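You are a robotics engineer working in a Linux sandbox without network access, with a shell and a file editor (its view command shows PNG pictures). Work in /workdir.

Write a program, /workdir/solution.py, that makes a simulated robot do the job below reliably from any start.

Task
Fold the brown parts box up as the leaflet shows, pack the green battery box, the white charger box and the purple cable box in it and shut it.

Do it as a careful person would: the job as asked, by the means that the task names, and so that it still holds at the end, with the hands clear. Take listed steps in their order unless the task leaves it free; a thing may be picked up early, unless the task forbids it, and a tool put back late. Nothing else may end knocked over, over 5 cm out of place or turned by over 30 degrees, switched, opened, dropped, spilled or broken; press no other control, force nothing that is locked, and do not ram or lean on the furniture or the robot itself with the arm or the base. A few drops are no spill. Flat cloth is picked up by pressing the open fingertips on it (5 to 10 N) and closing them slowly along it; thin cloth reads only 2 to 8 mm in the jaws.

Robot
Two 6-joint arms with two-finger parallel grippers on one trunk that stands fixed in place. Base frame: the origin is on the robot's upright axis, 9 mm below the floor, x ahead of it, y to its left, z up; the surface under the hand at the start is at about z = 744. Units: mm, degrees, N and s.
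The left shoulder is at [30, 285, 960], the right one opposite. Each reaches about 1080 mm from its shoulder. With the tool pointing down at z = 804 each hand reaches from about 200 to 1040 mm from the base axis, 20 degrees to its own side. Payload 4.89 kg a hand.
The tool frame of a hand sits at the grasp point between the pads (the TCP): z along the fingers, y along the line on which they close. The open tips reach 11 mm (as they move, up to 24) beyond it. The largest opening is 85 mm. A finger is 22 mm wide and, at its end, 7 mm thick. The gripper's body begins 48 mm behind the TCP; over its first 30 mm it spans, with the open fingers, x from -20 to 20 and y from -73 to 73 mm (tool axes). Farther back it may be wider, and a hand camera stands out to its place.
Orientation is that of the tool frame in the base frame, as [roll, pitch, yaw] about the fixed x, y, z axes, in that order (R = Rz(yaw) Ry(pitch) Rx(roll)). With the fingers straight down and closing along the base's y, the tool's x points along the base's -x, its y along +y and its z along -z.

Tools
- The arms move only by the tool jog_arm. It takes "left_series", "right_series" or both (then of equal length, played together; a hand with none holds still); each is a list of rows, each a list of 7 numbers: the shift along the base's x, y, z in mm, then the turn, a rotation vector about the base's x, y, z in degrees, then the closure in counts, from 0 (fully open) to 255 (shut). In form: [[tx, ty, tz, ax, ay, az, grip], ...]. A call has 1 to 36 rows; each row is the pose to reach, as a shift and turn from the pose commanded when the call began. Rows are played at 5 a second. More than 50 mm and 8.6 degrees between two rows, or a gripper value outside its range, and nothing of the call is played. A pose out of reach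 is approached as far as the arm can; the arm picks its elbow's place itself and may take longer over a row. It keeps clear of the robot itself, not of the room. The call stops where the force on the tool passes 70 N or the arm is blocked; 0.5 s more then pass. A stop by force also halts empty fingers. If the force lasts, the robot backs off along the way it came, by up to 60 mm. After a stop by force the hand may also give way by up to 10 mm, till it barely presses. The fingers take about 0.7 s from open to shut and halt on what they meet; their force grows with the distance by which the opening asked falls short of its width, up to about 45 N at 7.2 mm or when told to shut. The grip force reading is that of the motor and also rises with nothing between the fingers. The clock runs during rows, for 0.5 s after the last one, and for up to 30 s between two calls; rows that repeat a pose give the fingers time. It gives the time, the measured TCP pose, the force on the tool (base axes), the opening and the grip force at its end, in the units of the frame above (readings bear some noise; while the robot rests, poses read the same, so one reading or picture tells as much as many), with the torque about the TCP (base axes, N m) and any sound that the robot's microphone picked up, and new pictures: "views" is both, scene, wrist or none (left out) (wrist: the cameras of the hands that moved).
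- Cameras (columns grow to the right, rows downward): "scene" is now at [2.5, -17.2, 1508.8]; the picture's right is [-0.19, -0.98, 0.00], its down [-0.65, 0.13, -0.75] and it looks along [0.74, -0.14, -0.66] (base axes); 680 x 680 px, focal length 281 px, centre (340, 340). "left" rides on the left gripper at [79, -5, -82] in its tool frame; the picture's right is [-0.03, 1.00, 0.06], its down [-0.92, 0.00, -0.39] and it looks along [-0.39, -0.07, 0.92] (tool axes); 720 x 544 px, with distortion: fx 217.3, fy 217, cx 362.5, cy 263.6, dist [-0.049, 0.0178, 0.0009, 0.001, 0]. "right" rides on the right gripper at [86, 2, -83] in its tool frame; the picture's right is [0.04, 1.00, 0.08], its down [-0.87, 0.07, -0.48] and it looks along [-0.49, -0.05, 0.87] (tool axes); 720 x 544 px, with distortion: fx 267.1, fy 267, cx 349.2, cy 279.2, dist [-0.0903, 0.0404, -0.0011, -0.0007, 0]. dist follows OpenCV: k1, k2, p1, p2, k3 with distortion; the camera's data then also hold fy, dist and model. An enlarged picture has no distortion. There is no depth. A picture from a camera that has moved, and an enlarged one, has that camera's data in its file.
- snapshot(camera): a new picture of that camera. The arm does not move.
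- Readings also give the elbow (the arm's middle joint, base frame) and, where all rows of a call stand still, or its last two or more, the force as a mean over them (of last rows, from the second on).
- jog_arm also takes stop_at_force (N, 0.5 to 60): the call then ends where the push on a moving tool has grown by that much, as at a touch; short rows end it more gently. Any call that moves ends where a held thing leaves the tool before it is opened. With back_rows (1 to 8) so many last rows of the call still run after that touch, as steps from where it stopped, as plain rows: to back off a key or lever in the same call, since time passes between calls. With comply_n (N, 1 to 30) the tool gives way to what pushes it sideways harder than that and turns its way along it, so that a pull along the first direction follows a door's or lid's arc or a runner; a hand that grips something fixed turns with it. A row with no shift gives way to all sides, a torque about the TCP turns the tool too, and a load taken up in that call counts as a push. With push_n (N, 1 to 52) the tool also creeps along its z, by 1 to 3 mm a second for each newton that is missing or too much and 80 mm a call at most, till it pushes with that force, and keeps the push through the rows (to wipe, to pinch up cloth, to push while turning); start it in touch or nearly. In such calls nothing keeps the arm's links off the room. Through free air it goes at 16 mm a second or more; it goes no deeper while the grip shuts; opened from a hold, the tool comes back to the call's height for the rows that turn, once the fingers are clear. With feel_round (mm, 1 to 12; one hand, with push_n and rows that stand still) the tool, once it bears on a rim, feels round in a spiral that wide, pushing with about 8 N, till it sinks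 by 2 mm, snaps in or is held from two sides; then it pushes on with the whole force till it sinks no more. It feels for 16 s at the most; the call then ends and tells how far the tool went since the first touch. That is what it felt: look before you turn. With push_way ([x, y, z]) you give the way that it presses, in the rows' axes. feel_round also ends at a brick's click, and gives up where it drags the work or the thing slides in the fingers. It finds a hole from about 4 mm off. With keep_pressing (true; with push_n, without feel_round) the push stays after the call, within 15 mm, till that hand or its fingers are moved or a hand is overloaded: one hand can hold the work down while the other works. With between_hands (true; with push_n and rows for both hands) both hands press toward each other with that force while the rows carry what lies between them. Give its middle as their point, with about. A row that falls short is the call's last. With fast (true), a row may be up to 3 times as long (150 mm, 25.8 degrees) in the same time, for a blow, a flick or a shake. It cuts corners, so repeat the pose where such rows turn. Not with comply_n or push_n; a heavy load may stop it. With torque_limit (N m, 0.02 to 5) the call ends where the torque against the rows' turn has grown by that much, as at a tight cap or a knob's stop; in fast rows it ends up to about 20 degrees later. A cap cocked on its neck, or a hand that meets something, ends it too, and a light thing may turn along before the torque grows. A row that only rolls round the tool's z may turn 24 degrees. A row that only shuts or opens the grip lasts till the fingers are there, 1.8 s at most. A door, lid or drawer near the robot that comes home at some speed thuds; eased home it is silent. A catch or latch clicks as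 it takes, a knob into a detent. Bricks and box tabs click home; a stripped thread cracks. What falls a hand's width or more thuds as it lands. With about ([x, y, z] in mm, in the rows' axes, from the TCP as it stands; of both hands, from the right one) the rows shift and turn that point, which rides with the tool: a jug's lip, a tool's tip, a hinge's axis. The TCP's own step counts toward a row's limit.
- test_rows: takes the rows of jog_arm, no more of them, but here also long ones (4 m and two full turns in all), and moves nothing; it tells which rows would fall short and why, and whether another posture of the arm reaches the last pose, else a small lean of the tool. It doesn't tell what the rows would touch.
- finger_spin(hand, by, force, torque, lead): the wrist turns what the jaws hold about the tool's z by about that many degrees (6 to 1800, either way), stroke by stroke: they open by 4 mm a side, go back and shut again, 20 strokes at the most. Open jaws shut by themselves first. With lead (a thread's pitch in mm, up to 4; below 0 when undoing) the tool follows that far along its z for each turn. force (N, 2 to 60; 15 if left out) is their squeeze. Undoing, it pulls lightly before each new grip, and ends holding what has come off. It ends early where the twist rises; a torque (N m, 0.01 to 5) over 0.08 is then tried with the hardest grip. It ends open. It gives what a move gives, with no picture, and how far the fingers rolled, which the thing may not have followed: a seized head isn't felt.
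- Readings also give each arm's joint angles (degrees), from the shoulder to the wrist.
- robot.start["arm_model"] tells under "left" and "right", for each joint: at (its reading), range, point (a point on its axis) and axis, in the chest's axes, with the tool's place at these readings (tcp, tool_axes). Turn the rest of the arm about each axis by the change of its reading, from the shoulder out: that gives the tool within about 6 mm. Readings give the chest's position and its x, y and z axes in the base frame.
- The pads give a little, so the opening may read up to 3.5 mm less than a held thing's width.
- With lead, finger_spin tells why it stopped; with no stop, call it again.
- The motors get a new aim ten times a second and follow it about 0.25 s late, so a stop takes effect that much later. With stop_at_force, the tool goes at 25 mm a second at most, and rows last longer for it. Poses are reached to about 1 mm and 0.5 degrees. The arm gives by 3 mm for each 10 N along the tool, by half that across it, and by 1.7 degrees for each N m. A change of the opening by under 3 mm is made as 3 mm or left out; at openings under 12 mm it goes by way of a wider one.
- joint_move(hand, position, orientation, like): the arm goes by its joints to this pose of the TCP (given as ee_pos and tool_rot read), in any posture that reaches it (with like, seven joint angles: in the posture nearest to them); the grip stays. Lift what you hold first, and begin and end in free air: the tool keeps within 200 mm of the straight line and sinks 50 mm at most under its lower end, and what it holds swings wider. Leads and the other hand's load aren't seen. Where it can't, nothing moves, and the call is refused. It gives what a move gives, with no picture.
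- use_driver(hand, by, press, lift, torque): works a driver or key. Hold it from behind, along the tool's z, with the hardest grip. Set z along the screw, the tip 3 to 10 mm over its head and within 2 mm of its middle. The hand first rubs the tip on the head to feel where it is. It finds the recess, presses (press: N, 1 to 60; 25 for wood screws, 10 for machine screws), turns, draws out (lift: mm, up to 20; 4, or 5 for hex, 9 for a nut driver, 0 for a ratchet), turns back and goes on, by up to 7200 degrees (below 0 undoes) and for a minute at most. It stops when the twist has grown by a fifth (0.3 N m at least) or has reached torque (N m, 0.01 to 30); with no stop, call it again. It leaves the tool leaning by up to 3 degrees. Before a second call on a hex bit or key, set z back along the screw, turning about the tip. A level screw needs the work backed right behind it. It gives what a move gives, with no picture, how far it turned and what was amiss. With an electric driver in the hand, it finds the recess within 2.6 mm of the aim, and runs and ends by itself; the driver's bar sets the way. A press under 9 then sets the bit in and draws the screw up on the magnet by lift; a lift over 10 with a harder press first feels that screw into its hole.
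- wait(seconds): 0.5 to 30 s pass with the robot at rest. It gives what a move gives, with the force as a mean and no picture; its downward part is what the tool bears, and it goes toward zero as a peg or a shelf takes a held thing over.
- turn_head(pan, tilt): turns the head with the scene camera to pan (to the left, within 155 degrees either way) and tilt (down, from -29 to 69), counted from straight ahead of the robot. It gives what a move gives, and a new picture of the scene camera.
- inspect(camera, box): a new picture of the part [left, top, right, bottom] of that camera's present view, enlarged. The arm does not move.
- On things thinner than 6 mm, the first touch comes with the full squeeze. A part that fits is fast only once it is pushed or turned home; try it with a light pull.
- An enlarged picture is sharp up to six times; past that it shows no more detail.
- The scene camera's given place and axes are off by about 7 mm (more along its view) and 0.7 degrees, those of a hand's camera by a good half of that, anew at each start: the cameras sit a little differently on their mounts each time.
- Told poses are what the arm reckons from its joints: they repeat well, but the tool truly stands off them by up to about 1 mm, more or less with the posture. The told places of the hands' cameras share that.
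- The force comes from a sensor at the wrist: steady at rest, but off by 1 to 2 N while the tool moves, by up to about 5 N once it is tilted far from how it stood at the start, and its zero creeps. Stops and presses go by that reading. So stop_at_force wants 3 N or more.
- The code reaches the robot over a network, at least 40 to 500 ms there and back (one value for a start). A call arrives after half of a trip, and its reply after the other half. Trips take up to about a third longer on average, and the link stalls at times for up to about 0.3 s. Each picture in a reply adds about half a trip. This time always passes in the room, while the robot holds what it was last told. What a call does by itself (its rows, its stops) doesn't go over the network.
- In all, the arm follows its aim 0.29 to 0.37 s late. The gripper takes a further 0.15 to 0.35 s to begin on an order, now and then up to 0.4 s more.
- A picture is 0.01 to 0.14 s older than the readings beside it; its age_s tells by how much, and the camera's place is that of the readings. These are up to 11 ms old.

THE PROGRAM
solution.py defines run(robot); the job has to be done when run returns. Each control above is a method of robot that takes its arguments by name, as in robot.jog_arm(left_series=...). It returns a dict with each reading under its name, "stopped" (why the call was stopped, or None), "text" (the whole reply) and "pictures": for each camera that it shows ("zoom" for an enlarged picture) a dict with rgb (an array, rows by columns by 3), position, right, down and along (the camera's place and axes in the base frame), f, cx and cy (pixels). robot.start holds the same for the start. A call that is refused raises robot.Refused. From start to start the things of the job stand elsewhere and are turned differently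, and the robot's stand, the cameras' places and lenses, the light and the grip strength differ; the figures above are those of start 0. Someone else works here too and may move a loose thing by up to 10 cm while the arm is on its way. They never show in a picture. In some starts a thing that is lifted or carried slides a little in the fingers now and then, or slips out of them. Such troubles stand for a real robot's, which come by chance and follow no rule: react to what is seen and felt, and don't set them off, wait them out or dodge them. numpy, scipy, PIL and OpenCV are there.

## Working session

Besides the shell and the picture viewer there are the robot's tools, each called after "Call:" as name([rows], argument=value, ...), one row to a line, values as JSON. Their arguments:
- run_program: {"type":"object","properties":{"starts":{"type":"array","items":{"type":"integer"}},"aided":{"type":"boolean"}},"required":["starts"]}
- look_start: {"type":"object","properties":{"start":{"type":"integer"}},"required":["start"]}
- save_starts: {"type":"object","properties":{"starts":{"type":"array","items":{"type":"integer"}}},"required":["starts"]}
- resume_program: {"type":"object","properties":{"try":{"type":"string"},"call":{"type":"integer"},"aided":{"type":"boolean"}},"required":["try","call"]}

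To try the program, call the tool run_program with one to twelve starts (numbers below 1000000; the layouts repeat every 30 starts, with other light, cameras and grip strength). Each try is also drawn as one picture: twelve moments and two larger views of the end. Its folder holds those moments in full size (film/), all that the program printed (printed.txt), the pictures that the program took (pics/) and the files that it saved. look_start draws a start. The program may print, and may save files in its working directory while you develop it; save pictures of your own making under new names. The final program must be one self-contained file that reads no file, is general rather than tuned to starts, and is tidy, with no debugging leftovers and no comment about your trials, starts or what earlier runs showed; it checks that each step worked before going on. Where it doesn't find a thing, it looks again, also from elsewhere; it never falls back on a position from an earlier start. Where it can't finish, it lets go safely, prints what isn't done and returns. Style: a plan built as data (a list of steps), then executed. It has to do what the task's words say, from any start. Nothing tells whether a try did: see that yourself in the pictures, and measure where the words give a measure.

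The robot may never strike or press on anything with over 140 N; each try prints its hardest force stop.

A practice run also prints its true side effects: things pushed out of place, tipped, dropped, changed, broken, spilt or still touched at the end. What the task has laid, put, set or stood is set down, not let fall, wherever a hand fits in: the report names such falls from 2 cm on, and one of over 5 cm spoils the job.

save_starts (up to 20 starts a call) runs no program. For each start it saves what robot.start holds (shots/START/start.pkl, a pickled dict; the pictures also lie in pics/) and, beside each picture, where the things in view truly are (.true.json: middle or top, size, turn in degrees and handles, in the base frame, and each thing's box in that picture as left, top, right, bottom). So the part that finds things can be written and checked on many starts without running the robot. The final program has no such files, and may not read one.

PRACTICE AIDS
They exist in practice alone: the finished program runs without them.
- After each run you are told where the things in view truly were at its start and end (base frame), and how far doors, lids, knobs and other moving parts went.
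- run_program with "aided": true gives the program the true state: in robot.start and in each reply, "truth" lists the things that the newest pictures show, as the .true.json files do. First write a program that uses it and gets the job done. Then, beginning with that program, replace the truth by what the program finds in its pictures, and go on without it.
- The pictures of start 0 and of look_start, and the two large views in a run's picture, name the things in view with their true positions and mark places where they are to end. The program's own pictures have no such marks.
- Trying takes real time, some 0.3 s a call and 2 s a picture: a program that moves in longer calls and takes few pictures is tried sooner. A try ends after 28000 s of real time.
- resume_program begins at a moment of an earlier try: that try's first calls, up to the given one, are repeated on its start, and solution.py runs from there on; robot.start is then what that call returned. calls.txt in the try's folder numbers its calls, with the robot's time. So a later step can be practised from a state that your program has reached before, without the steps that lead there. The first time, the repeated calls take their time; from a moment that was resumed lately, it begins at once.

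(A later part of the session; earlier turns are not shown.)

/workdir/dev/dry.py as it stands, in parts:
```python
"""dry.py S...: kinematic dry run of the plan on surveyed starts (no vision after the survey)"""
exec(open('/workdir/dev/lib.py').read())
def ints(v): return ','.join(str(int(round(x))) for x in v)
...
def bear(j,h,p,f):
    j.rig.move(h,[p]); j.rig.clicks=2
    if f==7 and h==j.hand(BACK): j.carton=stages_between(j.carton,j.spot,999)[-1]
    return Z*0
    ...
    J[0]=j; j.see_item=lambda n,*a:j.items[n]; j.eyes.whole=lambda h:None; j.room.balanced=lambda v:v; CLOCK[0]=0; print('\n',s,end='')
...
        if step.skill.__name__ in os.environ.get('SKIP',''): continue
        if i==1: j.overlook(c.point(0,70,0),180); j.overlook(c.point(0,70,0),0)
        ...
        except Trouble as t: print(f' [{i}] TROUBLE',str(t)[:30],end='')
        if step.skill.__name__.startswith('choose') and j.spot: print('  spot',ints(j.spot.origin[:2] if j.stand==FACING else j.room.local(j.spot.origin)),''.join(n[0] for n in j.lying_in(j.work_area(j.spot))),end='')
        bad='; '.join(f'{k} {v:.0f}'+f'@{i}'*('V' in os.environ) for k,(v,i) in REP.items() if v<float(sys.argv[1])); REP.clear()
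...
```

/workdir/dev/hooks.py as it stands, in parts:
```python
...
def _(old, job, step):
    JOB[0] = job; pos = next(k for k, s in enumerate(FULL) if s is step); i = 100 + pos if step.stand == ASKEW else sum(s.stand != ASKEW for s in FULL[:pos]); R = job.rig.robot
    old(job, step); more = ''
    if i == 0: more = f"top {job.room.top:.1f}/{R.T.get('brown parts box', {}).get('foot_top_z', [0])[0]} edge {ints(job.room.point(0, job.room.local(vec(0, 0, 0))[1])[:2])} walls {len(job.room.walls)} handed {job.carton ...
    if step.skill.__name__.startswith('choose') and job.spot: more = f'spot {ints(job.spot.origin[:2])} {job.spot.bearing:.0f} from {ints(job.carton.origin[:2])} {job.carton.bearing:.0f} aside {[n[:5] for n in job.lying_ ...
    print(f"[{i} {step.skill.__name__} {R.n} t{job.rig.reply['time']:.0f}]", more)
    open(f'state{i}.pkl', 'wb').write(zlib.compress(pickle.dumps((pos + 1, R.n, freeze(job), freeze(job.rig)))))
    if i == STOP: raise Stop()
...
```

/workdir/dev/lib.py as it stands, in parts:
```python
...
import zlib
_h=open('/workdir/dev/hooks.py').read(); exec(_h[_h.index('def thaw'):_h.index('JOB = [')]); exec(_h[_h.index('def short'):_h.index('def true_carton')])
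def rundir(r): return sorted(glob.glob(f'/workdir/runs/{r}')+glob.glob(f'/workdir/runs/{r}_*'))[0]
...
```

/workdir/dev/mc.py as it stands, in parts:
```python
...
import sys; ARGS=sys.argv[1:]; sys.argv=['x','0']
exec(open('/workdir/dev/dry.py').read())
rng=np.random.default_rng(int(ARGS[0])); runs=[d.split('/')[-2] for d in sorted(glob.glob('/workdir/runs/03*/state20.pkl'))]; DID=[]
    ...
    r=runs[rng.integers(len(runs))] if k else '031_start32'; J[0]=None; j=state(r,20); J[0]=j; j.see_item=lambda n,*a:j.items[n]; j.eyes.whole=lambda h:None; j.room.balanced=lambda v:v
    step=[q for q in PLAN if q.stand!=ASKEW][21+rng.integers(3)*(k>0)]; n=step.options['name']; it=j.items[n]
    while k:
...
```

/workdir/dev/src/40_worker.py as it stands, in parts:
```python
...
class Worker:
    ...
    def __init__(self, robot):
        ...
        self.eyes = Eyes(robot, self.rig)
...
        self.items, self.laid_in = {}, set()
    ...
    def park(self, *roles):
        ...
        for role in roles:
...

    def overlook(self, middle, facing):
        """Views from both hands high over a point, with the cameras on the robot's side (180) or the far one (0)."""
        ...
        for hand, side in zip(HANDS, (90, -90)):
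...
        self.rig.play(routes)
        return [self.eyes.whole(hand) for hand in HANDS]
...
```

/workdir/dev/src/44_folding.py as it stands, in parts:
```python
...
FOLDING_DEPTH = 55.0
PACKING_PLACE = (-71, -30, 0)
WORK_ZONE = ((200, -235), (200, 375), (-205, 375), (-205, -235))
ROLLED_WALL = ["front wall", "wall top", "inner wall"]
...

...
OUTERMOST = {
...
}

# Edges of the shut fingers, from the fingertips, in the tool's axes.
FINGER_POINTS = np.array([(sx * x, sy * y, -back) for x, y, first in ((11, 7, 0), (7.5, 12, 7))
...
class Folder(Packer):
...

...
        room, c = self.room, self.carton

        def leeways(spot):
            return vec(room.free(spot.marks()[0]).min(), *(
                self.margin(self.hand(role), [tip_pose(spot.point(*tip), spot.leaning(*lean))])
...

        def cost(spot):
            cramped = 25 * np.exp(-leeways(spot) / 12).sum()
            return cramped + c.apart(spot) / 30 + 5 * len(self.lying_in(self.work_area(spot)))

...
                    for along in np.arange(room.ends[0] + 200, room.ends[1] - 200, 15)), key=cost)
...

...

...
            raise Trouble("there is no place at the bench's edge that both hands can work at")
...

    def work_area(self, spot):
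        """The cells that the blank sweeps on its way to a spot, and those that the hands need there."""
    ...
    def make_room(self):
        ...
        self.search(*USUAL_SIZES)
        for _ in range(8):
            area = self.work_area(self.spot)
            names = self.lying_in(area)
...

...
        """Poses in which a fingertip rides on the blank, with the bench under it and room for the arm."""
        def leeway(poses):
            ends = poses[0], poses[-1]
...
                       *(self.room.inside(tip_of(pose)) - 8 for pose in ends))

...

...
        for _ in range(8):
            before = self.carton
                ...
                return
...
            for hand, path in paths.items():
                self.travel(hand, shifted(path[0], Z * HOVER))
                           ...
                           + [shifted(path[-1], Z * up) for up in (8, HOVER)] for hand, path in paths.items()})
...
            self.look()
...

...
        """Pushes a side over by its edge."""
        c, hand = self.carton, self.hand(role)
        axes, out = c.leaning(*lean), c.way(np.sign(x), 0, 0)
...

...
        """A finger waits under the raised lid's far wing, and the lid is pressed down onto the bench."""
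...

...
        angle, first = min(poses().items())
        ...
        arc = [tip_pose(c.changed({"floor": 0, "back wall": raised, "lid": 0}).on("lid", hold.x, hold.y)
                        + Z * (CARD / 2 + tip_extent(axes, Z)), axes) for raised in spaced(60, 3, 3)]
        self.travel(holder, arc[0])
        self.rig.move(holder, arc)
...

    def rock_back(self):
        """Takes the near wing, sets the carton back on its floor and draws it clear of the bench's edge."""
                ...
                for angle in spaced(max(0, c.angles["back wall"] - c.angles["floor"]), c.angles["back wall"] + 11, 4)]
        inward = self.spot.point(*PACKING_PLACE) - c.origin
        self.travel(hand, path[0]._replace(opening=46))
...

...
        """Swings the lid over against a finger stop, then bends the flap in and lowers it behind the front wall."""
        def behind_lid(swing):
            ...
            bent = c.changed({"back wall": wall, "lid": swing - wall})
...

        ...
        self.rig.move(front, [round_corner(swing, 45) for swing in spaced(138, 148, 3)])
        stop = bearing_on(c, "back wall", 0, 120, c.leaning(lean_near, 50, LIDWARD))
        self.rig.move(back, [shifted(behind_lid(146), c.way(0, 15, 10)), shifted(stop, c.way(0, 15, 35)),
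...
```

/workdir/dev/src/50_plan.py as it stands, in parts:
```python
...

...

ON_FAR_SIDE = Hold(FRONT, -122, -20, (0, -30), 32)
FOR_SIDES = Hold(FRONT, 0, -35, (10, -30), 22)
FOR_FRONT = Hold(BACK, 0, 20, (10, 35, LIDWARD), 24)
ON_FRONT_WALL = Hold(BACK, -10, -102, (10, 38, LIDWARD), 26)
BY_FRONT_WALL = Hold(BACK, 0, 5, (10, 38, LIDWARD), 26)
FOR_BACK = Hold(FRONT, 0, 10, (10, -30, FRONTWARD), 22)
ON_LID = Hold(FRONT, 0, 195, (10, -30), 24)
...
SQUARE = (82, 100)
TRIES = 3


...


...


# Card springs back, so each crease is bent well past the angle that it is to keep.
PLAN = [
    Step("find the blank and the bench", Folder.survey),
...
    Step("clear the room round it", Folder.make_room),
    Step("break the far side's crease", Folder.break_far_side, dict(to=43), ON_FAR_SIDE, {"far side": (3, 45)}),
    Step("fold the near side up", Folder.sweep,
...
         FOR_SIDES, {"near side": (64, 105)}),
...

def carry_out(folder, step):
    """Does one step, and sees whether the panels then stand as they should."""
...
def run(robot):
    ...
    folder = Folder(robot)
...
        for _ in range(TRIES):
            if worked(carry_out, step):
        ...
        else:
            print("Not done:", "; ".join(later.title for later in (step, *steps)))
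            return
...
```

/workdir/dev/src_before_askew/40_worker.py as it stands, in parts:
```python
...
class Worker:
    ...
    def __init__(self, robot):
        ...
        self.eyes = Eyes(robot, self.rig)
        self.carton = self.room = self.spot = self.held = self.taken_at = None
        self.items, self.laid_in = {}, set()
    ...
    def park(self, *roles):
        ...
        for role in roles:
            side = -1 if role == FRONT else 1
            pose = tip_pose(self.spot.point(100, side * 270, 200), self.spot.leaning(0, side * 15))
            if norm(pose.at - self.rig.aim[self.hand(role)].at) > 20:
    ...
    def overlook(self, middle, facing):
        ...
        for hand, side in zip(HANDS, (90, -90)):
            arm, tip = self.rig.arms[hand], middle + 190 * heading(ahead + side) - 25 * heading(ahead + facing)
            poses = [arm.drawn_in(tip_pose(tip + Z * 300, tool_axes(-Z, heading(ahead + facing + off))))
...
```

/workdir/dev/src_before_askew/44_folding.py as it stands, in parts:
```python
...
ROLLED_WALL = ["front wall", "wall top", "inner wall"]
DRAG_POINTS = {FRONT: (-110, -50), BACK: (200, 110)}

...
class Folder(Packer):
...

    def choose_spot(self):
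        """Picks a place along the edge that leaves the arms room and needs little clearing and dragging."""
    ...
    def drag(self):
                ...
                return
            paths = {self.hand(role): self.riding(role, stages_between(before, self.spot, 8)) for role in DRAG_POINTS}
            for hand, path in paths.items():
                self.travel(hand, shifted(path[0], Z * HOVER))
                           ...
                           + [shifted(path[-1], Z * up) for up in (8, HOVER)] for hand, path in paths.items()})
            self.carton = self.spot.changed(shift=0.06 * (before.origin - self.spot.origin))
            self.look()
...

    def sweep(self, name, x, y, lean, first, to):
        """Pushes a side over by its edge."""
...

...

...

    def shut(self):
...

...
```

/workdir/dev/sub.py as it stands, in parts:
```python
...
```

```bash
cd /workdir && cp -r dev/src dev/src_before_askew
cat > /tmp/e.py <<'E'
exec(open('/workdir/dev/sub.py').read())
between('44','DRAG_POINTS = ','# Edges of the shut fingers','''FACING, ASKEW = "facing", "askew"

# For each part of the folding: hand, fingertip place and lean of the poses that take the arms farthest out.
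OUTERMOST = {
    "sides": [(FRONT, (-122, -20, 5), (0, -30)), (FRONT, (140, -117, 40), (0, -15)), (BACK, (180, 45, -24), (36, 15)),
              (BACK, (0, 20, 5), (10, 35, LIDWARD))],
    "front wall": [(FRONT, (112, -170, 22), (42, -22)), (FRONT, (100, -270, 200), (0, -15)),
                   (BACK, (0, 5, 5), (10, 25, LIDWARD))],
    "tray": [(FRONT, (0, -150, 45), (0, -52)), (BACK, (-107, 30, 32), (0, 25, LIDWARD)),
             (BACK, (-119, 125, 40), (8, 20))],
    "lid": [(FRONT, (0, 195, 5), (10, -30)), (FRONT, (-70, -120, 200), (0, -10)), (BACK, (126, 115, 7), (64, 10)),
            (BACK, (159, 225, -25), (38, 25)), (BACK, (66, 330, 0), (33, 12)),
            (BACK, (-87, 276, 118), (28, 52, LIDWARD))],
    "far reaches": [(BACK, (-180, 247, 170), (0, 50)), (BACK, (-185, 245, 70), (0, 50)),
                    (BACK, (-175, 50, 70), (0, 28)), (BACK, (-87, 276, 118), (0, 52, LIDWARD))],
}

''')
between('44','    def choose_spot(self):','    def work_area(','''    def best_spot(self, parts, depth=FOLDING_DEPTH, spin=0):
        """A place along the edge that leaves the arms room and needs little clearing and dragging, or None."""
        room, c = self.room, self.carton

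        def leeways(spot):
            return vec(room.free(spot.marks()[0]).min(), *(
                self.margin(self.hand(role), [tip_pose(spot.point(*tip), spot.leaning(*lean))])
                for part in parts for role, tip, lean in OUTERMOST[part]))

        def cost(spot):
            cramped = 25 * np.exp(-leeways(spot) / 12).sum()
            return cramped + c.apart(spot) / 30 + 5 * len(self.lying_in(self.work_area(spot)))

        bearing = atan2(room.inward[1], room.inward[0]) - (90 + spin) * c.handed
        best = min((Carton(room.point(depth, along), bearing, c.handed)
                    for along in np.arange(room.ends[0] + 200, room.ends[1] - 200, 15)), key=cost)
        return best if leeways(best).min() > -15 else None

    def choose_stand(self):
        """If the robot faces the bench, one place serves for all of the folding."""
        self.spot = self.best_spot(OUTERMOST)
        self.stand = FACING if self.spot else ASKEW

    def choose_spot(self, part, **place):
        spot = self.best_spot([part], **place)
        if not spot:
            raise Trouble("there is no place at the bench's edge that both hands can work at")
        self.spot = spot

''')
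between('44','    def riding(self','''        for _ in range(8):
            before''','''    def riding(self, role, ys, stages):
        """Poses in which a fingertip rides on the blank, with the bench under it and room for the arm."""
        def leeway(poses):
            ends = poses[0], poses[-1]
            return min(10, self.margin(self.hand(role), [*ends, *(shifted(pose, Z * HOVER) for pose in ends)]),
                       *(self.room.inside(tip_of(pose)) - 8 for pose in ends))

        outward = -1 if role == FRONT else 1
        return max(([pressing(stage, x, y, (near, aside * outward)) for stage in stages]
                    for aside in (15, 0) for y in ys for x in (30, 0, -40, -80) for near in (15, 35)), key=leeway)

    def drag(self, places):
        """Slides the blank to its spot with a fingertip of each hand, set on one of its places along the blank."""
''')
sub('44','''            paths = {self.hand(role): self.riding(role, stages_between(before, self.spot, 8)) for role in DRAG_POINTS}
''','''            stages = stages_between(before, self.spot, 8)
            paths = {self.hand(role): self.riding(role, ys, stages) for role, ys in places.items()}
''')
sub('44','self.carton = self.spot.changed(shift=0.06 * (before.origin - self.spot.origin))','self.carton = stages[-1].changed(shift=0.06 * (before.origin - self.spot.origin))')
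sub('44','''    def sweep(self, name, x, y, lean, first, to):
        """Pushes a side over by its edge."""
        c, hand = self.carton, self.hand(BACK)''','''    def sweep(self, role, name, x, y, lean, first, to):
        """Pushes a side over by its edge."""
        c, hand = self.carton, self.hand(role)''')
sub('44','def fold_far_wing(self, keys, hold):','def fold_far_wing(self, role, keys, hold):')
sub('44','c, hand, holder = self.carton, self.hand(BACK), self.hand(hold.role)','c, hand, holder = self.carton, self.hand(role), self.hand(hold.role)')
sub('44','    def shut(self):','    def shut(self, lean_near=0):')
sub('44','return bearing_on(bent, "lid", 0, y, c.leaning(0, lean, LIDWARD))','return bearing_on(bent, "lid", 0, y, c.leaning(lean_near, lean, LIDWARD))')
sub('44','"back wall", 0, 120, c.leaning(0, 50, LIDWARD))','"back wall", 0, 120, c.leaning(lean_near, 50, LIDWARD))')
sub('40','self.carton = self.room = self.spot = self.held = self.taken_at = None','self.carton = self.room = self.stand = self.spot = self.held = self.taken_at = None')
between('40','''            side = -1 if role == FRONT else 1
''','    def overlook(','''            hand, side = self.hand(role), -1 if role == FRONT else 1
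            pose = max((tip_pose(self.spot.point(100, side * y, 200), self.spot.leaning(0, side * lean))
                        for y, lean in ((270, 15), (250, 5), (210, -5), (170, -15))),
                       key=lambda option: min(self.margin(hand, [option]), 5))
            if norm(pose.at - self.rig.aim[hand].at) > 20:
                self.travel(hand, pose)

''')
between('40','''            arm, tip = self.rig.arms[hand], middle + 190''','        self.rig.play(routes)','''            arm, tip = self.rig.arms[hand], middle + Z * 300 - 25 * heading(ahead + facing)
            poses = [arm.drawn_in(tip_pose(tip + out * heading(ahead + side), tool_axes(-Z, heading(ahead + turned))))
                     for out in (190, 130, 70) for turned in facing + vec(0, 20, -20, 40, -40)]
            pose = max(poses, key=lambda p: min(self.margin(hand, [p]) if self.room else arm.slack(p), 0))
            routes[hand] = self.rig.route(hand, pose, middle[2] + 290)
''')
between('50','Step = namedtuple','def carry_out(','''Step = namedtuple("Step", "title skill options hold expect stand", defaults=({}, None, {}, None))

ON_FAR_SIDE = Hold(FRONT, -122, -20, (0, -30), 32)
FOR_SIDES = Hold(FRONT, 0, -35, (10, -30), 22)
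FOR_FRONT = Hold(BACK, 0, 20, (10, 35, LIDWARD), 24)
ON_FRONT_WALL = Hold(BACK, -10, -102, (10, 38, LIDWARD), 26)
BY_FRONT_WALL = Hold(BACK, 0, 5, (10, 38, LIDWARD), 26)
FOR_BACK = Hold(FRONT, 0, 10, (10, -30, FRONTWARD), 22)
ON_LID = Hold(FRONT, 0, 195, (10, -30), 24)
ON_BLANK = {FRONT: (-110, -50), BACK: (200, 110)}
ON_FLOOR_AND_LID = {FRONT: (0,), BACK: (200, 160)}
SQUARE = (82, 100)
TRIES = 3


def either(step, held=None, **options):
    """A step for a robot that faces the bench, and its changed form for one that stands askew."""
    return (step._replace(stand=FACING),
            step._replace(stand=ASKEW, hold=held or step.hold, options={**step.options, **options}))


def moving_for(part, **place):
    """A robot that stands askew slides the carton to a new place for each part of the folding."""
    return (Step(f"choose a place for the {part}", Folder.choose_spot, dict(part=part, **place), stand=ASKEW),
            Step("clear the way there", Folder.make_room, stand=ASKEW),
            Step("slide the carton there", Folder.drag, dict(places=ON_FLOOR_AND_LID), stand=ASKEW))


# Card springs back, so each crease is bent well past the angle that it is to keep.
PLAN = [
    Step("find the blank and the bench", Folder.survey),
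    Step("see how the robot stands to the bench", Folder.choose_stand),
    Step("choose a place for the sides", Folder.choose_spot, dict(part="sides"), stand=ASKEW),
    Step("clear the way to the bench's edge", Folder.make_room),
    Step("slide the blank there", Folder.drag, dict(places=ON_BLANK)),
    Step("clear the room round it", Folder.make_room),
    Step("break the far side's crease", Folder.break_far_side, dict(to=43), ON_FAR_SIDE, {"far side": (3, 45)}),
    Step("fold the near side up", Folder.sweep,
         dict(role=BACK, name="near side", x=153.3, y=45, lean=(36, 15), first=-6, to=156),
         FOR_SIDES, {"near side": (64, 105)}),
    *either(Step("fold the far side up", Folder.sweep,
                 dict(role=BACK, name="far side", x=-153.3, y=50, lean=(0, 28), first=11, to=156),
                 FOR_SIDES, {"far side": (64, 105)}),
            held=Hold(BACK, 0, 35, (10, 30), 22), role=FRONT, y=-50, lean=(0, -28)),
    Step("turn the near front ear in", Folder.fold_ear, dict(role=FRONT, name="near front ear", lean=(0, -15), to=140),
         FOR_FRONT, {"near side": (58, 105), "near front ear": (66, 112)}),
    Step("turn the far front ear in", Folder.fold_ear, dict(role=FRONT, name="far front ear", lean=(10, -15), to=140),
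         FOR_FRONT, {"far side": (58, 105), "far front ear": (66, 112)}),
    *moving_for("front wall"),
    Step("break the inner wall's creases", Folder.lift,
         dict(role=FRONT, name="wall top", away=(45, 0, 0),
              keys=[(25, 90, -174, 38, -14), (80, 70, -174, 45, -30), (122, 70, -174, 45, -30)]),
         ON_FRONT_WALL, {"wall top": (38, 90)}),
    *either(Step("fold the front wall up", Folder.lift,
                 dict(role=FRONT, name="front wall", away=(42, 0, 0),
                      keys=[(25, 94, -120, 38, -30), (80, 78, -120, 45, -30), (94, 78, -120, 45, -30)]),
                 BY_FRONT_WALL, {"front wall": (36, 80)}),
            held=BY_FRONT_WALL._replace(lean=(10, 25, LIDWARD))),
    *moving_for("tray", depth=95, spin=40),
    Step("roll the inner wall over the ears", Folder.roll_front_wall,
         expect={"front wall": (76, 100), "near side": SQUARE, "far side": SQUARE}),
    Step("press its tabs home", Folder.seat_tabs, expect={"front wall": SQUARE}),
    Step("turn the near back ear in", Folder.fold_ear, dict(role=BACK, name="near back ear", lean=(-5, 15), to=170),
         FOR_BACK, {"near back ear": (83, 115)}),
    Step("turn the far back ear in", Folder.fold_ear, dict(role=BACK, name="far back ear", lean=(8, 20), to=170),
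         FOR_BACK, {"far back ear": (83, 115)}),
    *moving_for("lid"),
    Step("fold the back wall up", Folder.lift_back_wall,
         dict(keys=[(25, 90, 112, 70, 0), (80, 88, 110, 74, 40), (92, 88, 110, 74, 40)]),
         FOR_BACK, {"back wall": (18, 60), "front wall": SQUARE}),
    *either(Step("fold the far wing", Folder.fold_far_wing,
                 dict(role=BACK, hold=ON_LID, keys=[(0, -131, 247, 0, 50), (90, -131, 240, 0, 45),
                                                    (160, -131, 230, 0, 35), (172, -131, 230, 0, 35)]),
                 expect={"far wing": (80, 115)}),
            role=FRONT, hold=Hold(BACK, 10, 185, (30, 0), 24)),
    Step("fold the flap", Folder.lift,
         dict(role=BACK, name="flap", away=(0, 15, 0),
              keys=[(0, 78, 312, 42, 4), (30, 76, 312, 40, 6), (65, 66, 314, 20, 18), (100, 45, 315, 10, 22)]),
         ON_LID, {"flap": (38, 80)}),
    Step("fold the near wing", Folder.lift,
         dict(role=BACK, name="near wing", away=(15, 0, 0),
              keys=[(0, 133, 225, 38, 25), (90, 131, 225, 36, 25), (160, 131, 215, 25, 25), (172, 131, 215, 25, 25)]),
         ON_LID, {"near wing": (80, 115)}),
    Step("stand the carton on the bench", Folder.rock_back),
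    Step("pack the green battery box", Folder.pack, dict(name="green battery box")),
    Step("pack the white charger box", Folder.pack, dict(name="white charger box")),
    Step("pack the purple cable box", Folder.pack, dict(name="purple cable box")),
    Step("see that all three lie in the carton", Folder.check_contents),
    *either(Step("shut the lid with its wings and flap inside", Folder.shut,
                 expect={"lid": (86, 102), "front wall": SQUARE}),
            lean_near=28),
]


''')
between('50','''    for index, step in enumerate(PLAN):''','''        for _ in range(TRIES):''','''    steps = (step for step in PLAN if step.stand in (None, folder.stand))
    for step in steps:
''')
sub('50','for later in PLAN[index:]','for later in (step, *steps)')
def edit(f,*pairs):
    s=open('/workdir/dev/'+f).read()
    for a,b in pairs: assert a in s,(f,a); s=s.replace(a,b)
    open('/workdir/dev/'+f,'w').write(s)
edit('hooks.py',("i = next(k for k, s in enumerate(FULL) if s is step); R","pos = next(k for k, s in enumerate(FULL) if s is step); i = 100 + pos if step.stand == ASKEW else sum(s.stand != ASKEW for s in FULL[:pos]); R"),
 ("if i == 1: more","if step.skill.__name__.startswith('choose') and job.spot: more"),("pickle.dumps((i + 1, R.n","pickle.dumps((pos + 1, R.n"))
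edit('dry.py',("    for i,step in list(enumerate(PLAN))[1:]:\n","    j.stand=None\n    for pos,step in list(enumerate(PLAN))[1:]:\n        if step.stand not in (None,j.stand): continue\n        i=100+pos if step.stand==ASKEW else sum(q.stand!=ASKEW for q in PLAN[:pos])\n"),
 ("if i==1: print('  spot',ints(j.spot.origin[:2])","if step.skill.__name__.startswith('choose') and j.spot: print('  spot',ints(j.spot.origin[:2] if j.stand==FACING else j.room.local(j.spot.origin))"),
 ("j.carton=j.spot.changed()","j.carton=stages_between(j.carton,j.spot,999)[-1]"))
edit('mc.py',("step=PLAN[21+","step=[q for q in PLAN if q.stand!=ASKEW][21+"))
edit('table.py',("'PLAN[5:]'","'[q for q in PLAN[6:] if q.stand!=FACING]'"))
E
python3 /tmp/e.py && V=1 python3 dev/dry.py 8 26 | sed 's/ \[/\n[/g'
```

```text
 26
[1] B slack 2@226,221,300|37,56,18,74,90,1  spot 55,-45 gw
[2] B slack 3@226,213,300|37,55,19,74,90,162  spot 55,-120 
[10] F slack -20@125,-170,103|9,20,159,222,105,49; B room 8@-80,165,90
[117] F slack -15@133,-124,8|10,52,153,249,99,54  spot 95,-30   spot 55,195 p
[16] B slack -7@116,112,101|61,59,91,218,111,8
[130] hands -90@10,132,163
[20] B slack 1@27,150,107|51,71,17,87,93,-77
[21] F slack 4@-285,375,182|-9,65,19,84,90,29
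[139] B slack -7@0,28,97|46,91,7,134,37,-79; B room 3@0,307,152
```

```bash
cd /workdir; cat > /tmp/a.py <<'E'
import sys; sys.argv=['x','0']
exec(open('/workdir/dev/dry.py').read())
import copy
j0=staged(26); j0.room.from_tall[:]=500; j0.room.from_slender[:]=500; R=j0.room; aim0=dict(j0.rig.aim); J[0]=j=j0
step=[q for q in PLAN if q.title=='fold the far wing'][1]
for near,lid in ((0,50),(-15,50),(-25,45),(-25,35)):
  out=[]
  for hold in ((10,185,(30,0)),(25,195,(45,20)),(25,215,(45,30)),(25,235,(45,20)),(25,215,(55,30))):
    j.spot=Carton(R.point(55,180),atan2(R.inward[1],R.inward[0])-90,1); j.carton=j.spot.changed({**{n:90 for n in PANELS if n.endswith(('side','ear')) or n in ROLLED_WALL},'back wall':28}); j.held=None; j.park(FRONT,BACK); REP.clear()
    keys=[(a,x,y,near,l*lid/50) for a,x,y,n,l in step.options['keys']]
    carry_out(j,step._replace(options=dict(role=FRONT,keys=keys,hold=Hold(BACK,*hold,24))))
    out.append('/'.join(f'{REP[k][0]:.0f}' for k in ('hands','F slack','B slack','B room')))
  print(near,lid,' | '.join(out))
j=staged(26); P=np.array(j.room.local(map_points(j.room.top)[(j.room.heights>150)])).T; Q=P[(P[:,1]>-300)&(P[:,1]<-50)]; print(Q.min(0),Q.max(0))
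E
python3 /tmp/a.py 2>&1 | tail -8
```

```text
    j=staged(26); P=np.array(j.room.local(map_points(j.room.top)[(j.room.heights>150)])).T; Q=P[(P[:,1]>-300)&(P[:,1]<-50)]; print(Q.min(0),Q.max(0))
  File "<string>", line 41, in staged
  File "<string>", line 10, in shot
  File "/workdir/dev/src/10_base.py", line 237, in __init__
    self.aim = {hand: self.pose(hand) for hand in HANDS}
                      ~~~~~~~~~^^^^^^
  File "<string>", line 29, in <lambda>
AttributeError: 'Rig' object has no attribute 'aim'
```

```bash
cd /workdir && sed -i 's/^j=staged(26); P=/J[0]=None; j=staged(26); P=/' /tmp/a.py && python3 /tmp/a.py 2>&1 | tail -6
```

```text
0 50 -90/40/104/79 | -36/40/104/79 | -1/40/104/79 | -23/40/104/79 | -4/40/104/79
-15 50 -101/7/104/79 | -56/7/104/79 | -21/7/104/79 | -41/7/104/79 | -16/7/104/79
-25 45 -108/1/104/79 | -46/1/104/79 | -15/1/104/79 | -33/1/104/79 | -5/1/104/79
-25 35 -93/12/104/79 | -16/12/104/79 | 18/12/104/79 | -2/12/104/79 | 23/12/104/79
[ 392.6 -276.9] [685.6 -50. ]
```

```bash
cd /workdir && sed -i 's/^for near,lid in .*/for near,lid in ((0,50),(0,44),(5,50),(-10,40)):/; s/  for hold in .*/  for hold in ((5,205,(45,35)),(5,215,(50,35)),(5,215,(55,45)),(5,225,(55,42)),(5,205,(58,48))):/; /^J\[0\]=None; j=staged/d' /tmp/a.py && python3 /tmp/a.py 2>&1 | tail -6
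```

```text
0 50 -0/40/104/67 | 6/40/104/65 | 8/40/104/55 | 9/40/104/58 | 13/40/104/52
0 44 -4/57/104/67 | 4/57/104/65 | 9/57/104/55 | 12/57/104/58 | 15/57/104/52
5 50 -9/55/104/67 | -3/55/104/65 | -2/55/104/55 | 1/55/104/58 | 4/55/104/52
-10 40 16/42/104/67 | 25/42/104/65 | 31/42/104/55 | 33/42/104/58 | 37/42/104/52
```

```bash
cd /workdir && cat > /tmp/a.py <<'E'
import sys; sys.argv=['x','0']
exec(open('/workdir/dev/dry.py').read())
j0=staged(26); j0.room.from_tall[:]=500; j0.room.from_slender[:]=500; R=j0.room; J[0]=j=j0
step=[q for q in PLAN if q.title=='fold the far wing'][1]
j.spot=Carton(R.point(55,175),atan2(R.inward[1],R.inward[0])-90,1); c=j.spot.changed({**{n:90 for n in PANELS if n.endswith(('side','ear')) or n in ROLLED_WALL},'back wall':30}); L,Rt=j.rig.arms.values()
G=np.array([(x,y) for x in range(-147,148,7) for y in range(135,329,6) if abs(x)<98 or y<275])
holds=[(5,y,(n,l,cam)) for y in (195,225,255) for n in (30,40,48) for l in (-10,0,10,20) for cam in ((1,0,0),(1,-1,0),FRONTWARD,(-1,-1,0))]
for near,lid in ((0,50),(-10,40),(-14,36)):
  keys=[(a,x,y,near,l*lid/50) for a,x,y,n,l in step.options['keys']]; path=[p for a,p in fold_path(c,'far wing',keys).items() if tip_of(p)[2]-tip_extent(p.axes,Z)>R.top+3]; B0=L.balls(path[0]); BA=np.vstack([L.balls(p) for p in path[::2]+path[-1:]]); res=[]
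  for x,y,lean in holds:
    ax=c.leaning(*lean); at=lambda r:tip_pose(c.changed({'back wall':r}).on('lid',x,y)+Z*(.75+tip_extent(ax,Z)),ax)
    g1=min(ball_gap(B0,Rt.balls(p)) for p in (shifted(at(45),Z*50),at(45),at(28),at(10))); g2=ball_gap(BA,Rt.balls(at(0)))
    A,s=c.placing('lid'); P=np.c_[G,0*G[:,0]]@A.T+s; g3=dist(at(30),P)[4:].min(); sl=min(Rt.slack(at(r)) for r in (0,45))
    res.append((round(min(g1,g2,g3+10,sl)),round(g1),round(g2),round(g3),y,lean))
  print(near,lid,*sorted(res)[::-1][:4],sep='\n   ')
E
python3 /tmp/a.py 2>&1 | tail -16
```

```text
   (-1, -1, 9, -3, 255, (48, 20, (1, -1, 0)))
   (-2, 5, -2, 0, 255, (40, 20, (1, -1, 0)))
   (-2, -2, 8, -2, 255, (48, 20, (1, 0, 0)))
   (-3, -3, 40, -1, 195, (48, 20, (0, -1, 0)))
-10
   40
   (18, 21, 34, 8, 195, (48, 20, (-1, -1, 0)))
   (18, 18, 20, 10, 225, (48, 20, (-1, -1, 0)))
   (17, 22, 17, 14, 255, (48, 20, (-1, -1, 0)))
   (13, 13, 35, 4, 195, (40, 20, (0, -1, 0)))
-14
   36
   (24, 31, 29, 14, 255, (48, 20, (-1, -1, 0)))
   (20, 27, 30, 10, 225, (48, 20, (-1, -1, 0)))
   (19, 31, 19, 17, 255, (40, 20, (-1, -1, 0)))
   (19, 19, 29, 16, 195, (40, 20, (-1, -1, 0)))
```

```bash
cd /workdir && cat > /tmp/e.py <<'E'
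exec(open('/workdir/dev/sub.py').read())
sub('50','''            role=FRONT, hold=Hold(BACK, 10, 185, (30, 0), 24)),''','''            role=FRONT, hold=Hold(BACK, 5, 240, (45, 20, (-1, -1, 0)), 24),
            keys=[(0, -131, 247, -12, 38), (90, -131, 240, -12, 35), (160, -131, 230, -12, 27),
                  (172, -131, 230, -12, 27)]),''')
sub('44','''(FRONT, (112, -170, 22), (42, -22)), (FRONT, (100, -270, 200), (0, -15)),
                   (BACK''','''(FRONT, (112, -170, 22), (42, -22)), (FRONT, (125, -170, 103), (45, -30)),
                   (FRONT, (100, -270, 200), (0, -15)), (BACK''')
sub('44','''(BACK, (66, 330, 0), (33, 12)),
            (BACK, (-87, 276, 118), (28, 52, LIDWARD))],''','''(BACK, (66, 330, 0), (33, 12)), (BACK, (116, 112, 101), (74, 40)),
            (BACK, (-71, 276, 140), (34, 52, LIDWARD))],''')
sub('50','lean_near=28','lean_near=34')
E
python3 /tmp/e.py && V=1 python3 dev/dry.py 8 26 | sed 's/ \[/\n[/g'; echo;  V=1 SKIP=pack,check_contents,make_room python3 dev/dry.py 8 0 | sed 's/ \[/\n[/g'
```

```text
 26
[1] B slack 2@226,221,300|37,56,18,74,90,1  spot 55,-45 gw
[2] B slack 3@226,213,300|37,55,19,74,90,162  spot 55,-165 
[113] B room 4@100,291,200
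[114] B room -18@-80,160,66
[10] B room -19@-80,167,90
[117] B room 7@0,5,102; F slack 8@133,-124,8|16,47,147,238,103,59  spot 95,-30 
[118] B room 3@20,39,294
[119] B room 4@100,177,200
[120] B room -16@-80,160,123
[12] B slack 8@-107,31,124|34,71,22,108,70,-52  spot 55,195 p
[16] B slack -7@116,112,101|61,59,91,218,111,8
[130] hands -0@14,170,169
[20] B slack 1@27,150,107|51,71,17,87,93,-77
[21] F slack 4@-285,375,182|-9,65,19,84,90,29
[139] B slack 2@0,27,97|46,86,18,146,40,-80; B room 5@0,307,79

 0  spot 670,62 pw
[1] F slack 2@-71,-112,300|15,56,18,74,90,7
```

```bash
cd /workdir && cat > /tmp/e.py <<'E'
exec(open('/workdir/dev/sub.py').read())
sub('50','away=(45, 0, 0)','away=(20, -25, 0)')
sub('50','away=(42, 0, 0)','away=(22, -20, 0)')
between('44','''    "front wall": [(FRONT''','''    "tray":''','''    "front wall": [(FRONT, (112, -170, 22), (42, -22)), (FRONT, (100, -195, 103), (45, -30)),
                   (FRONT, (100, -270, 200), (0, -15)), (BACK, (-80, 160, 66), (15, 0))],
''')
sub('44','(BACK, (-71, 276, 140), (34, 52, LIDWARD))','(BACK, (-66, 258, 110), (34, 52, LIDWARD))')
sub('44','for raised in spaced(60, 3, 3)]','for raised in spaced(c.angles["back wall"] + 17, 3, 3)]')
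sub('44','''                        + Z * (CARD / 2 + tip_extent(axes, Z)), axes) for raised''','''                        + Z * (CARD / 2 + tip_extent(axes, Z)), axes)
               for raised''')
sub('44','PACKING_PLACE = (-71, -30, 0)\n','')
sub('44','def rock_back(self):','def rock_back(self, to):')
sub('44','self.spot.point(*PACKING_PLACE)','self.spot.point(*to, 0)')
sub('50','''    Step("stand the carton on the bench", Folder.rock_back),''','''    *either(Step("stand the carton on the bench", Folder.rock_back, dict(to=(-71, -30))), to=(-66, -48)),''')
E
python3 /tmp/e.py && V=1 python3 dev/dry.py 8 26 | sed 's/ \[/\n[/g'; echo;  V=1 SKIP=pack,check_contents,make_room python3 dev/dry.py 3 0 1 20 28 | sed 's/ \[/\n[/g'
```

```text
 26
[1] B slack 2@226,221,300|37,56,18,74,90,1  spot 55,-45 gw
[2] B slack 3@226,213,300|37,55,19,74,90,162
[112] TROUBLE there is no place at the bench  spot 55,-45 
[10] F slack -117@100,-195,103|-23,43,176,262,83,26
[117] F slack -88@113,-144,91|-15,39,171,254,81,36  spot 95,-30   spot 55,180 p
[16] B slack 2@116,112,142|60,54,94,216,110,8
[134] B slack 2@43,136,171|51,66,18,83,93,-77
[21] F slack 4@-290,378,182|-9,65,19,84,90,29
[140] B slack 6@0,27,97|46,85,21,148,40,-80; B room 6@0,307,42

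 0  spot 670,62 pw
[1] F slack 2@-71,-112,300|15,56,18,74,90,7
 1  spot 693,4 g
[1] F room 3@354,-208,293
 20  spot 630,53 g
[1] F slack 2@-19,-129,300|13,57,18,75,90,6
 28  spot 626,83 g
```

```bash
cd /workdir && cat > /tmp/a.py <<'E'
import sys; sys.argv=['x','0']
exec(open('/workdir/dev/dry.py').read())
j=staged(26); R=j.room; R.from_tall[:]=500; R.from_slender[:]=500; J[0]=j
s1=[q for q in PLAN if q.title.startswith('break the inner')][0]; s2=[q for q in PLAN if q.title=='fold the front wall up'][1]
for away in ((45,0,0),(36,0,0),(0,-22,0)):
 for dn,dl in ((0,0),(-5,0),(0,8),(-5,5)):
  out=[]
  for a in (-120,-135):
    j.spot=Carton(R.point(55,a),atan2(R.inward[1],R.inward[0])-90,1); j.carton=j.spot.changed({'near side':72,'far side':72,'near front ear':80,'far front ear':80}); j.held=None; j.park(FRONT,BACK)
    for s in (s1,s2):
        REP.clear(); keys=[k if i==0 else (*k[:3],k[3]+dn,k[4]+dl) for i,k in enumerate(s.options['keys'])]
        carry_out(j,s._replace(options={**s.options,'keys':keys,'away':away})); out.append(f"{REP['F slack'][0]:.0f}@{REP['F slack'][1].split('|')[0]} h{REP['hands'][0]:.0f} t{REP['F travel'][0]:.0f}")
  print(away,dn,dl,' | '.join(out))
E
python3 /tmp/a.py 2>&1 | tail -16
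```

```text
(45, 0, 0) 0 0 -15@125,-170,103 h45 t21 | -15@136,-124,8 h99 t15 | -4@116,-174,-33 h45 t21 | -9@136,-124,8 h99 t17
(45, 0, 0) -5 0 -17@125,-170,103 h44 t21 | -12@136,-124,8 h99 t15 | -4@116,-174,-33 h44 t21 | -8@136,-124,8 h99 t17
(45, 0, 0) 0 8 -14@116,-174,-33 h44 t21 | -12@136,-124,7 h99 t15 | -4@116,-174,-33 h44 t21 | -8@136,-124,7 h99 t17
(45, 0, 0) -5 5 -14@116,-174,-33 h44 t21 | -11@136,-124,8 h99 t15 | -4@116,-174,-33 h44 t21 | -7@136,-124,8 h99 t17
(36, 0, 0) 0 0 -14@116,-174,-33 h45 t21 | -11@127,-124,8 h99 t15 | -4@116,-174,-33 h45 t21 | -2@127,-124,8 h99 t17
(36, 0, 0) -5 0 -14@116,-170,103 h44 t21 | -10@127,-124,8 h99 t15 | -4@116,-174,-33 h44 t21 | -1@127,-124,8 h99 t17
(36, 0, 0) 0 8 -14@116,-174,-33 h44 t21 | -10@127,-124,7 h99 t15 | -4@116,-174,-33 h44 t21 | -1@127,-124,7 h99 t17
(36, 0, 0) -5 5 -14@116,-174,-33 h44 t21 | -9@127,-124,8 h99 t15 | -4@116,-174,-33 h44 t21 | 0@127,-124,8 h99 t17
(0, -22, 0) 0 0 -21@80,-192,103 h45 t21 | -4@91,-146,91 h99 t15 | -7@80,-192,103 h45 t21 | 7@92,-161,136 h99 t17
(0, -22, 0) -5 0 -21@80,-192,103 h44 t21 | -4@91,-146,91 h99 t15 | -8@80,-192,103 h44 t21 | 7@92,-161,136 h99 t17
(0, -22, 0) 0 8 -14@116,-174,-33 h44 t21 | -2@120,-120,6 h99 t15 | -4@116,-174,-33 h44 t21 | 8@120,-120,9 h99 t17
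(0, -22, 0) -5 5 -15@80,-192,103 h44 t21 | -2@91,-146,90 h99 t15 | -4@116,-174,-33 h44 t21 | 8@120,-120,9 h99 t17
```

```bash
cd /workdir && cat > /tmp/e.py <<'E'
exec(open('/workdir/dev/sub.py').read())
sub('50','away=(20, -25, 0)','away=(45, 0, 0)')
sub('50','away=(22, -20, 0)','away=(39, 0, 0)')
between('44','''    "front wall": [(FRONT''','''    "tray":''','''    "front wall": [(FRONT, (116, -174, -33), (38, -14)), (FRONT, (125, -170, 103), (45, -30)),
                   (FRONT, (100, -270, 200), (0, -15)), (BACK, (-80, 160, 66), (15, -12))],
''')
sub('44','for aside in (15, 0) for y','for aside in (15, 0, -12) for y')
sub('50','lean=(10, 25, LIDWARD))','lean=(10, 22, LIDWARD))')
E
python3 /tmp/e.py && V=1 python3 dev/dry.py 6 26 | sed 's/ \[/\n[/g'; echo; python3 dev/build.py
```

```text
 26
[1] B slack 2@226,221,300|37,56,18,74,90,1  spot 55,-45 gw
[2] B slack 3@226,213,300|37,55,19,74,90,162  spot 55,-180 
[113] B room -7@100,306,200
[114] B room -7@100,306,200
[10] B room 4@-80,160,91
[117] B room 1@0,5,102  spot 95,-30 
[118] B room -7@100,170,200
[119] B room -7@100,170,200
[120] hands -10@128,23,181; B room 4@-80,160,124  spot 55,180 p
[16] B slack 2@116,112,142|60,54,94,216,110,8
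[134] B slack 2@43,136,171|51,66,18,83,93,-77
[21] F slack 4@-290,378,182|-9,65,19,84,90,29
[140] B slack 6@0,27,97|46,85,21,148,40,-80
```

Call:
run_program(starts=[56], aided=true)

```text
start 56: the program ran to its end; ended at 1038 s after 684 calls; force stops 0; side effects: none; picture: runs/035_start56/film.png
truly, at the start (base frame, mm): brown parts box middle [580.0, 494.0, 742.0], turned -123.0 degrees; green battery box middle [984.0, 190.0, 749.0], turned -98.0 degrees; brown parts box inside top [581.0, 493.0, 743.0], turned -123.0 degrees; white charger box middle [711.0, 199.0, 754.0], turned -164.0 degrees; purple cable box middle [505.0, 732.0, 750.0], turned 120.0 degrees; brown parts box inner wall middle [444.0, 582.0, 742.0], turned to -0.0 degrees (shut 90.0, open 0.0); brown parts box wall top middle [467.0, 567.0, 742.0], turned to -0.0 degrees (shut 90.0, open 0.0); brown parts box front wall middle [491.0, 551.0, 742.0], turned to -0.0 degrees (shut 90.0, open 0.0); brown parts box left front ear middle [559.0, 658.0, 742.0], turned to -0.0 degrees (shut 90.0, open 0.0); brown parts box left side middle [649.0, 600.0, 742.0], turned to 0.0 degrees (shut 90.0, open 0.0); brown parts box right front ear middle [422.0, 445.0, 742.0], turned to -0.0 degrees (shut 90.0, open 0.0); brown parts box right side middle [511.0, 387.0, 742.0], turned to 0.0 degrees (shut 90.0, open 0.0); brown parts box back wall middle [669.0, 436.0, 742.0], turned to -0.0 degrees (shut 90.0, open 0.0); brown parts box left back ear middle [737.0, 543.0, 742.0], turned to 0.0 degrees (shut 90.0, open 0.0); alcohol spray bottle middle [453.0, 981.0, 845.0], turned -121.0 degrees; brown parts box right back ear middle [599.0, 330.0, 742.0], turned to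 0.0 degrees (shut 90.0, open 0.0)
truly, at the end (base frame, mm): brown parts box middle [628.0, 341.0, 742.0], turned -179.0 degrees; green battery box middle [630.0, 793.0, 749.0], turned -51.0 degrees; brown parts box inside top [628.0, 340.0, 743.0], turned -179.0 degrees; white charger box middle [388.0, 647.0, 754.0], turned -142.0 degrees; purple cable box middle [505.0, 732.0, 750.0], turned 120.0 degrees; brown parts box right lid wing middle [515.0, 127.0, 742.0], turned to 0.0 degrees (shut 90.0, open 0.0); brown parts box inner wall middle [626.0, 466.0, 804.0], turned to -0.4 degrees (shut 90.0, open 0.0); brown parts box lid flap middle [635.0, 35.0, 742.0], turned to 0.0 degrees (shut 90.0, open 0.0); brown parts box lid middle [633.0, 133.0, 742.0], turned to 0.0 degrees (shut 90.0, open 0.0); brown parts box right back ear middle [518.0, 234.0, 766.0], turned to -6.2 degrees (shut 90.0, open 0.0); brown parts box wall top middle [626.0, 462.0, 776.0], turned to 46.0 degrees (shut 90.0, open 0.0); brown parts box right front ear middle [543.0, 426.0, 776.0], turned to 71.9 degrees (shut 90.0, open 0.0); brown parts box front wall middle [626.0, 441.0, 758.0], turned to 37.3 degrees (shut 90.0, open 0.0); brown parts box back wall middle [631.0, 235.0, 742.0], turned to -0.0 degrees (shut 90.0, open 0.0); brown parts box left front ear middle [708.0, 430.0, 775.0], turned to 71.0 degrees (shut 90.0, open 0.0); brown parts box left lid wing middle [751.0, 132.0, 743.0], turned to 1.2 degrees (shut 90.0, open 0.0)
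truly, parts that move: brown parts box inner wall turns from 90 (shut) to 0 (open) degrees: -0 at the start, -0.4 to 10.4 on the way, -0.4 at the end; brown parts box wall top turns from 90 (shut) to 0 (open) degrees: -0 at the start, -0 to 110.3 on the way, 46 at the end; brown parts box front wall turns from 90 (shut) to 0 (open) degrees: -0 at the start, -0 to 93.8 on the way, 37.3 at the end; brown parts box left front ear turns from 90 (shut) to 0 (open) degrees: -0 at the start, -27.2 to 136.2 on the way, 71 at the end; brown parts box left side turns from 90 (shut) to 0 (open) degrees: 0 at the start, 0 to 150 on the way, 73.5 at the end; brown parts box right front ear turns from 90 (shut) to 0 (open) degrees: -0 at the start, -19.8 to 137.8 on the way, 71.9 at the end; brown parts box right side turns from 90 (shut) to 0 (open) degrees: 0 at the start, 0 to 147 on the way, 70.5 at the end; brown parts box back wall turns from 90 (shut) to 0 (open) degrees: -0 at the start, -0.1 to 0.3 on the way, -0 at the end
```

```bash
cd /workdir && cat runs/035*/log.txt | cut -c1-170
```

```text
[0 survey 13 t26] top 741.0/741.0 edge 474,380 walls 1 handed 1
[1 choose_stand 13 t26] 
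[102 choose_spot 13 t26] spot 616,292 -51 from 580,494 327 aside ['green', 'white']
  item 19 green  err 0,2,2,-9,-2
  item 19 purple NONE
  pick 32 white  left 90 0 w54.8 ask49.2 got53.5 17.4N
  pick 49 green  left 180 -12 w50.0 ask47.5 got50.0 17.3N
[2 make_room 62 t116] 
  look 80 a97 mv 2,6,-1
[3 drag 95 t164] 
  item 101 green  err -1,0,0,-1,-7
  item 101 purple NONE
[4 make_room 108 t182] 
  look 124 a96 fs=11
[5 break_far_side 124 t214] 
  look 138 a95 ns=78 nfe=-6 nbe=-6
[6 sweep 138 t241] 
  look 154 a92 fs=79 ffe=-10 fbe=-10
[109 sweep 154 t274] 
  look 169 a95 err 0,-2,0 ns=73 nfe=73
[8 fold_ear 169 t303] 
  look 176 a95 err 1,-2,0 fs=74 ffe=72
[9 fold_ear 176 t320] 
[112 choose_spot 178 t329] spot 691,198 -51 from 616,296 309 aside []
  item 184 green  NONE
  item 184 purple NONE
[113 make_room 191 t347] 
  look 206 a92 mv -4,-23,1
  look 221 a91 mv -2,-6,0
[114 drag 237 t406] 
  look 253 a96 wt=57
[10 lift 253 t440] 
  look 269 a95 fw=46 wt=47 ns=70
[117 lift 269 t469] 
[118 choose_spot 271 t477] spot 628,340 -91 from 691,200 309 aside []
  item 277 white  err -1,5,6,-5,-4
[119 make_room 277 t485] 
  look 294 a94 mv -1,30,16 fw=35 wt=46!69
  look 309 a89 mv -1,23,12
  look 325 a91 mv 0,9,7
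  look 342 a92 mv 0,6,5
  look 358 a93 mv 0,3,4
  look 374 a92 mv 0,3,4
  look 389 a94 mv 0,1,3
  look 404 a93 mv 0,1,3
slide the carton there: the blank does not come to the bench's edge
  look 428 a94 mv 0,0,3
  look 444 a94 mv 0,0,3
  look 460 a93 mv 0,0,3
  look 478 a93 mv 0,0,3
  look 494 a93 mv 0,0,3
  look 510 a94 mv 0,0,3
  look 526 a93 mv 0,0,3
  look 542 a93 mv 0,0,3
slide the carton there: the blank does not come to the bench's edge
  look 564 a94 mv 0,0,3
  look 580 a94 mv 0,0,3
  look 596 a94 mv 0,0,3
  look 612 a94 mv 0,0,3
  look 628 a93 mv 0,0,3
  look 644 a93 mv 0,-1,3
  look 661 a94 mv 0,0,3
  look 677 a93 mv 0,0,3
slide the carton there: the blank does not come to the bench's edge
Not done: slide the carton there; roll the inner wall over the ears; press its tabs home; turn the near back ear in; turn the far back ear in; choose a place for the lid;
```

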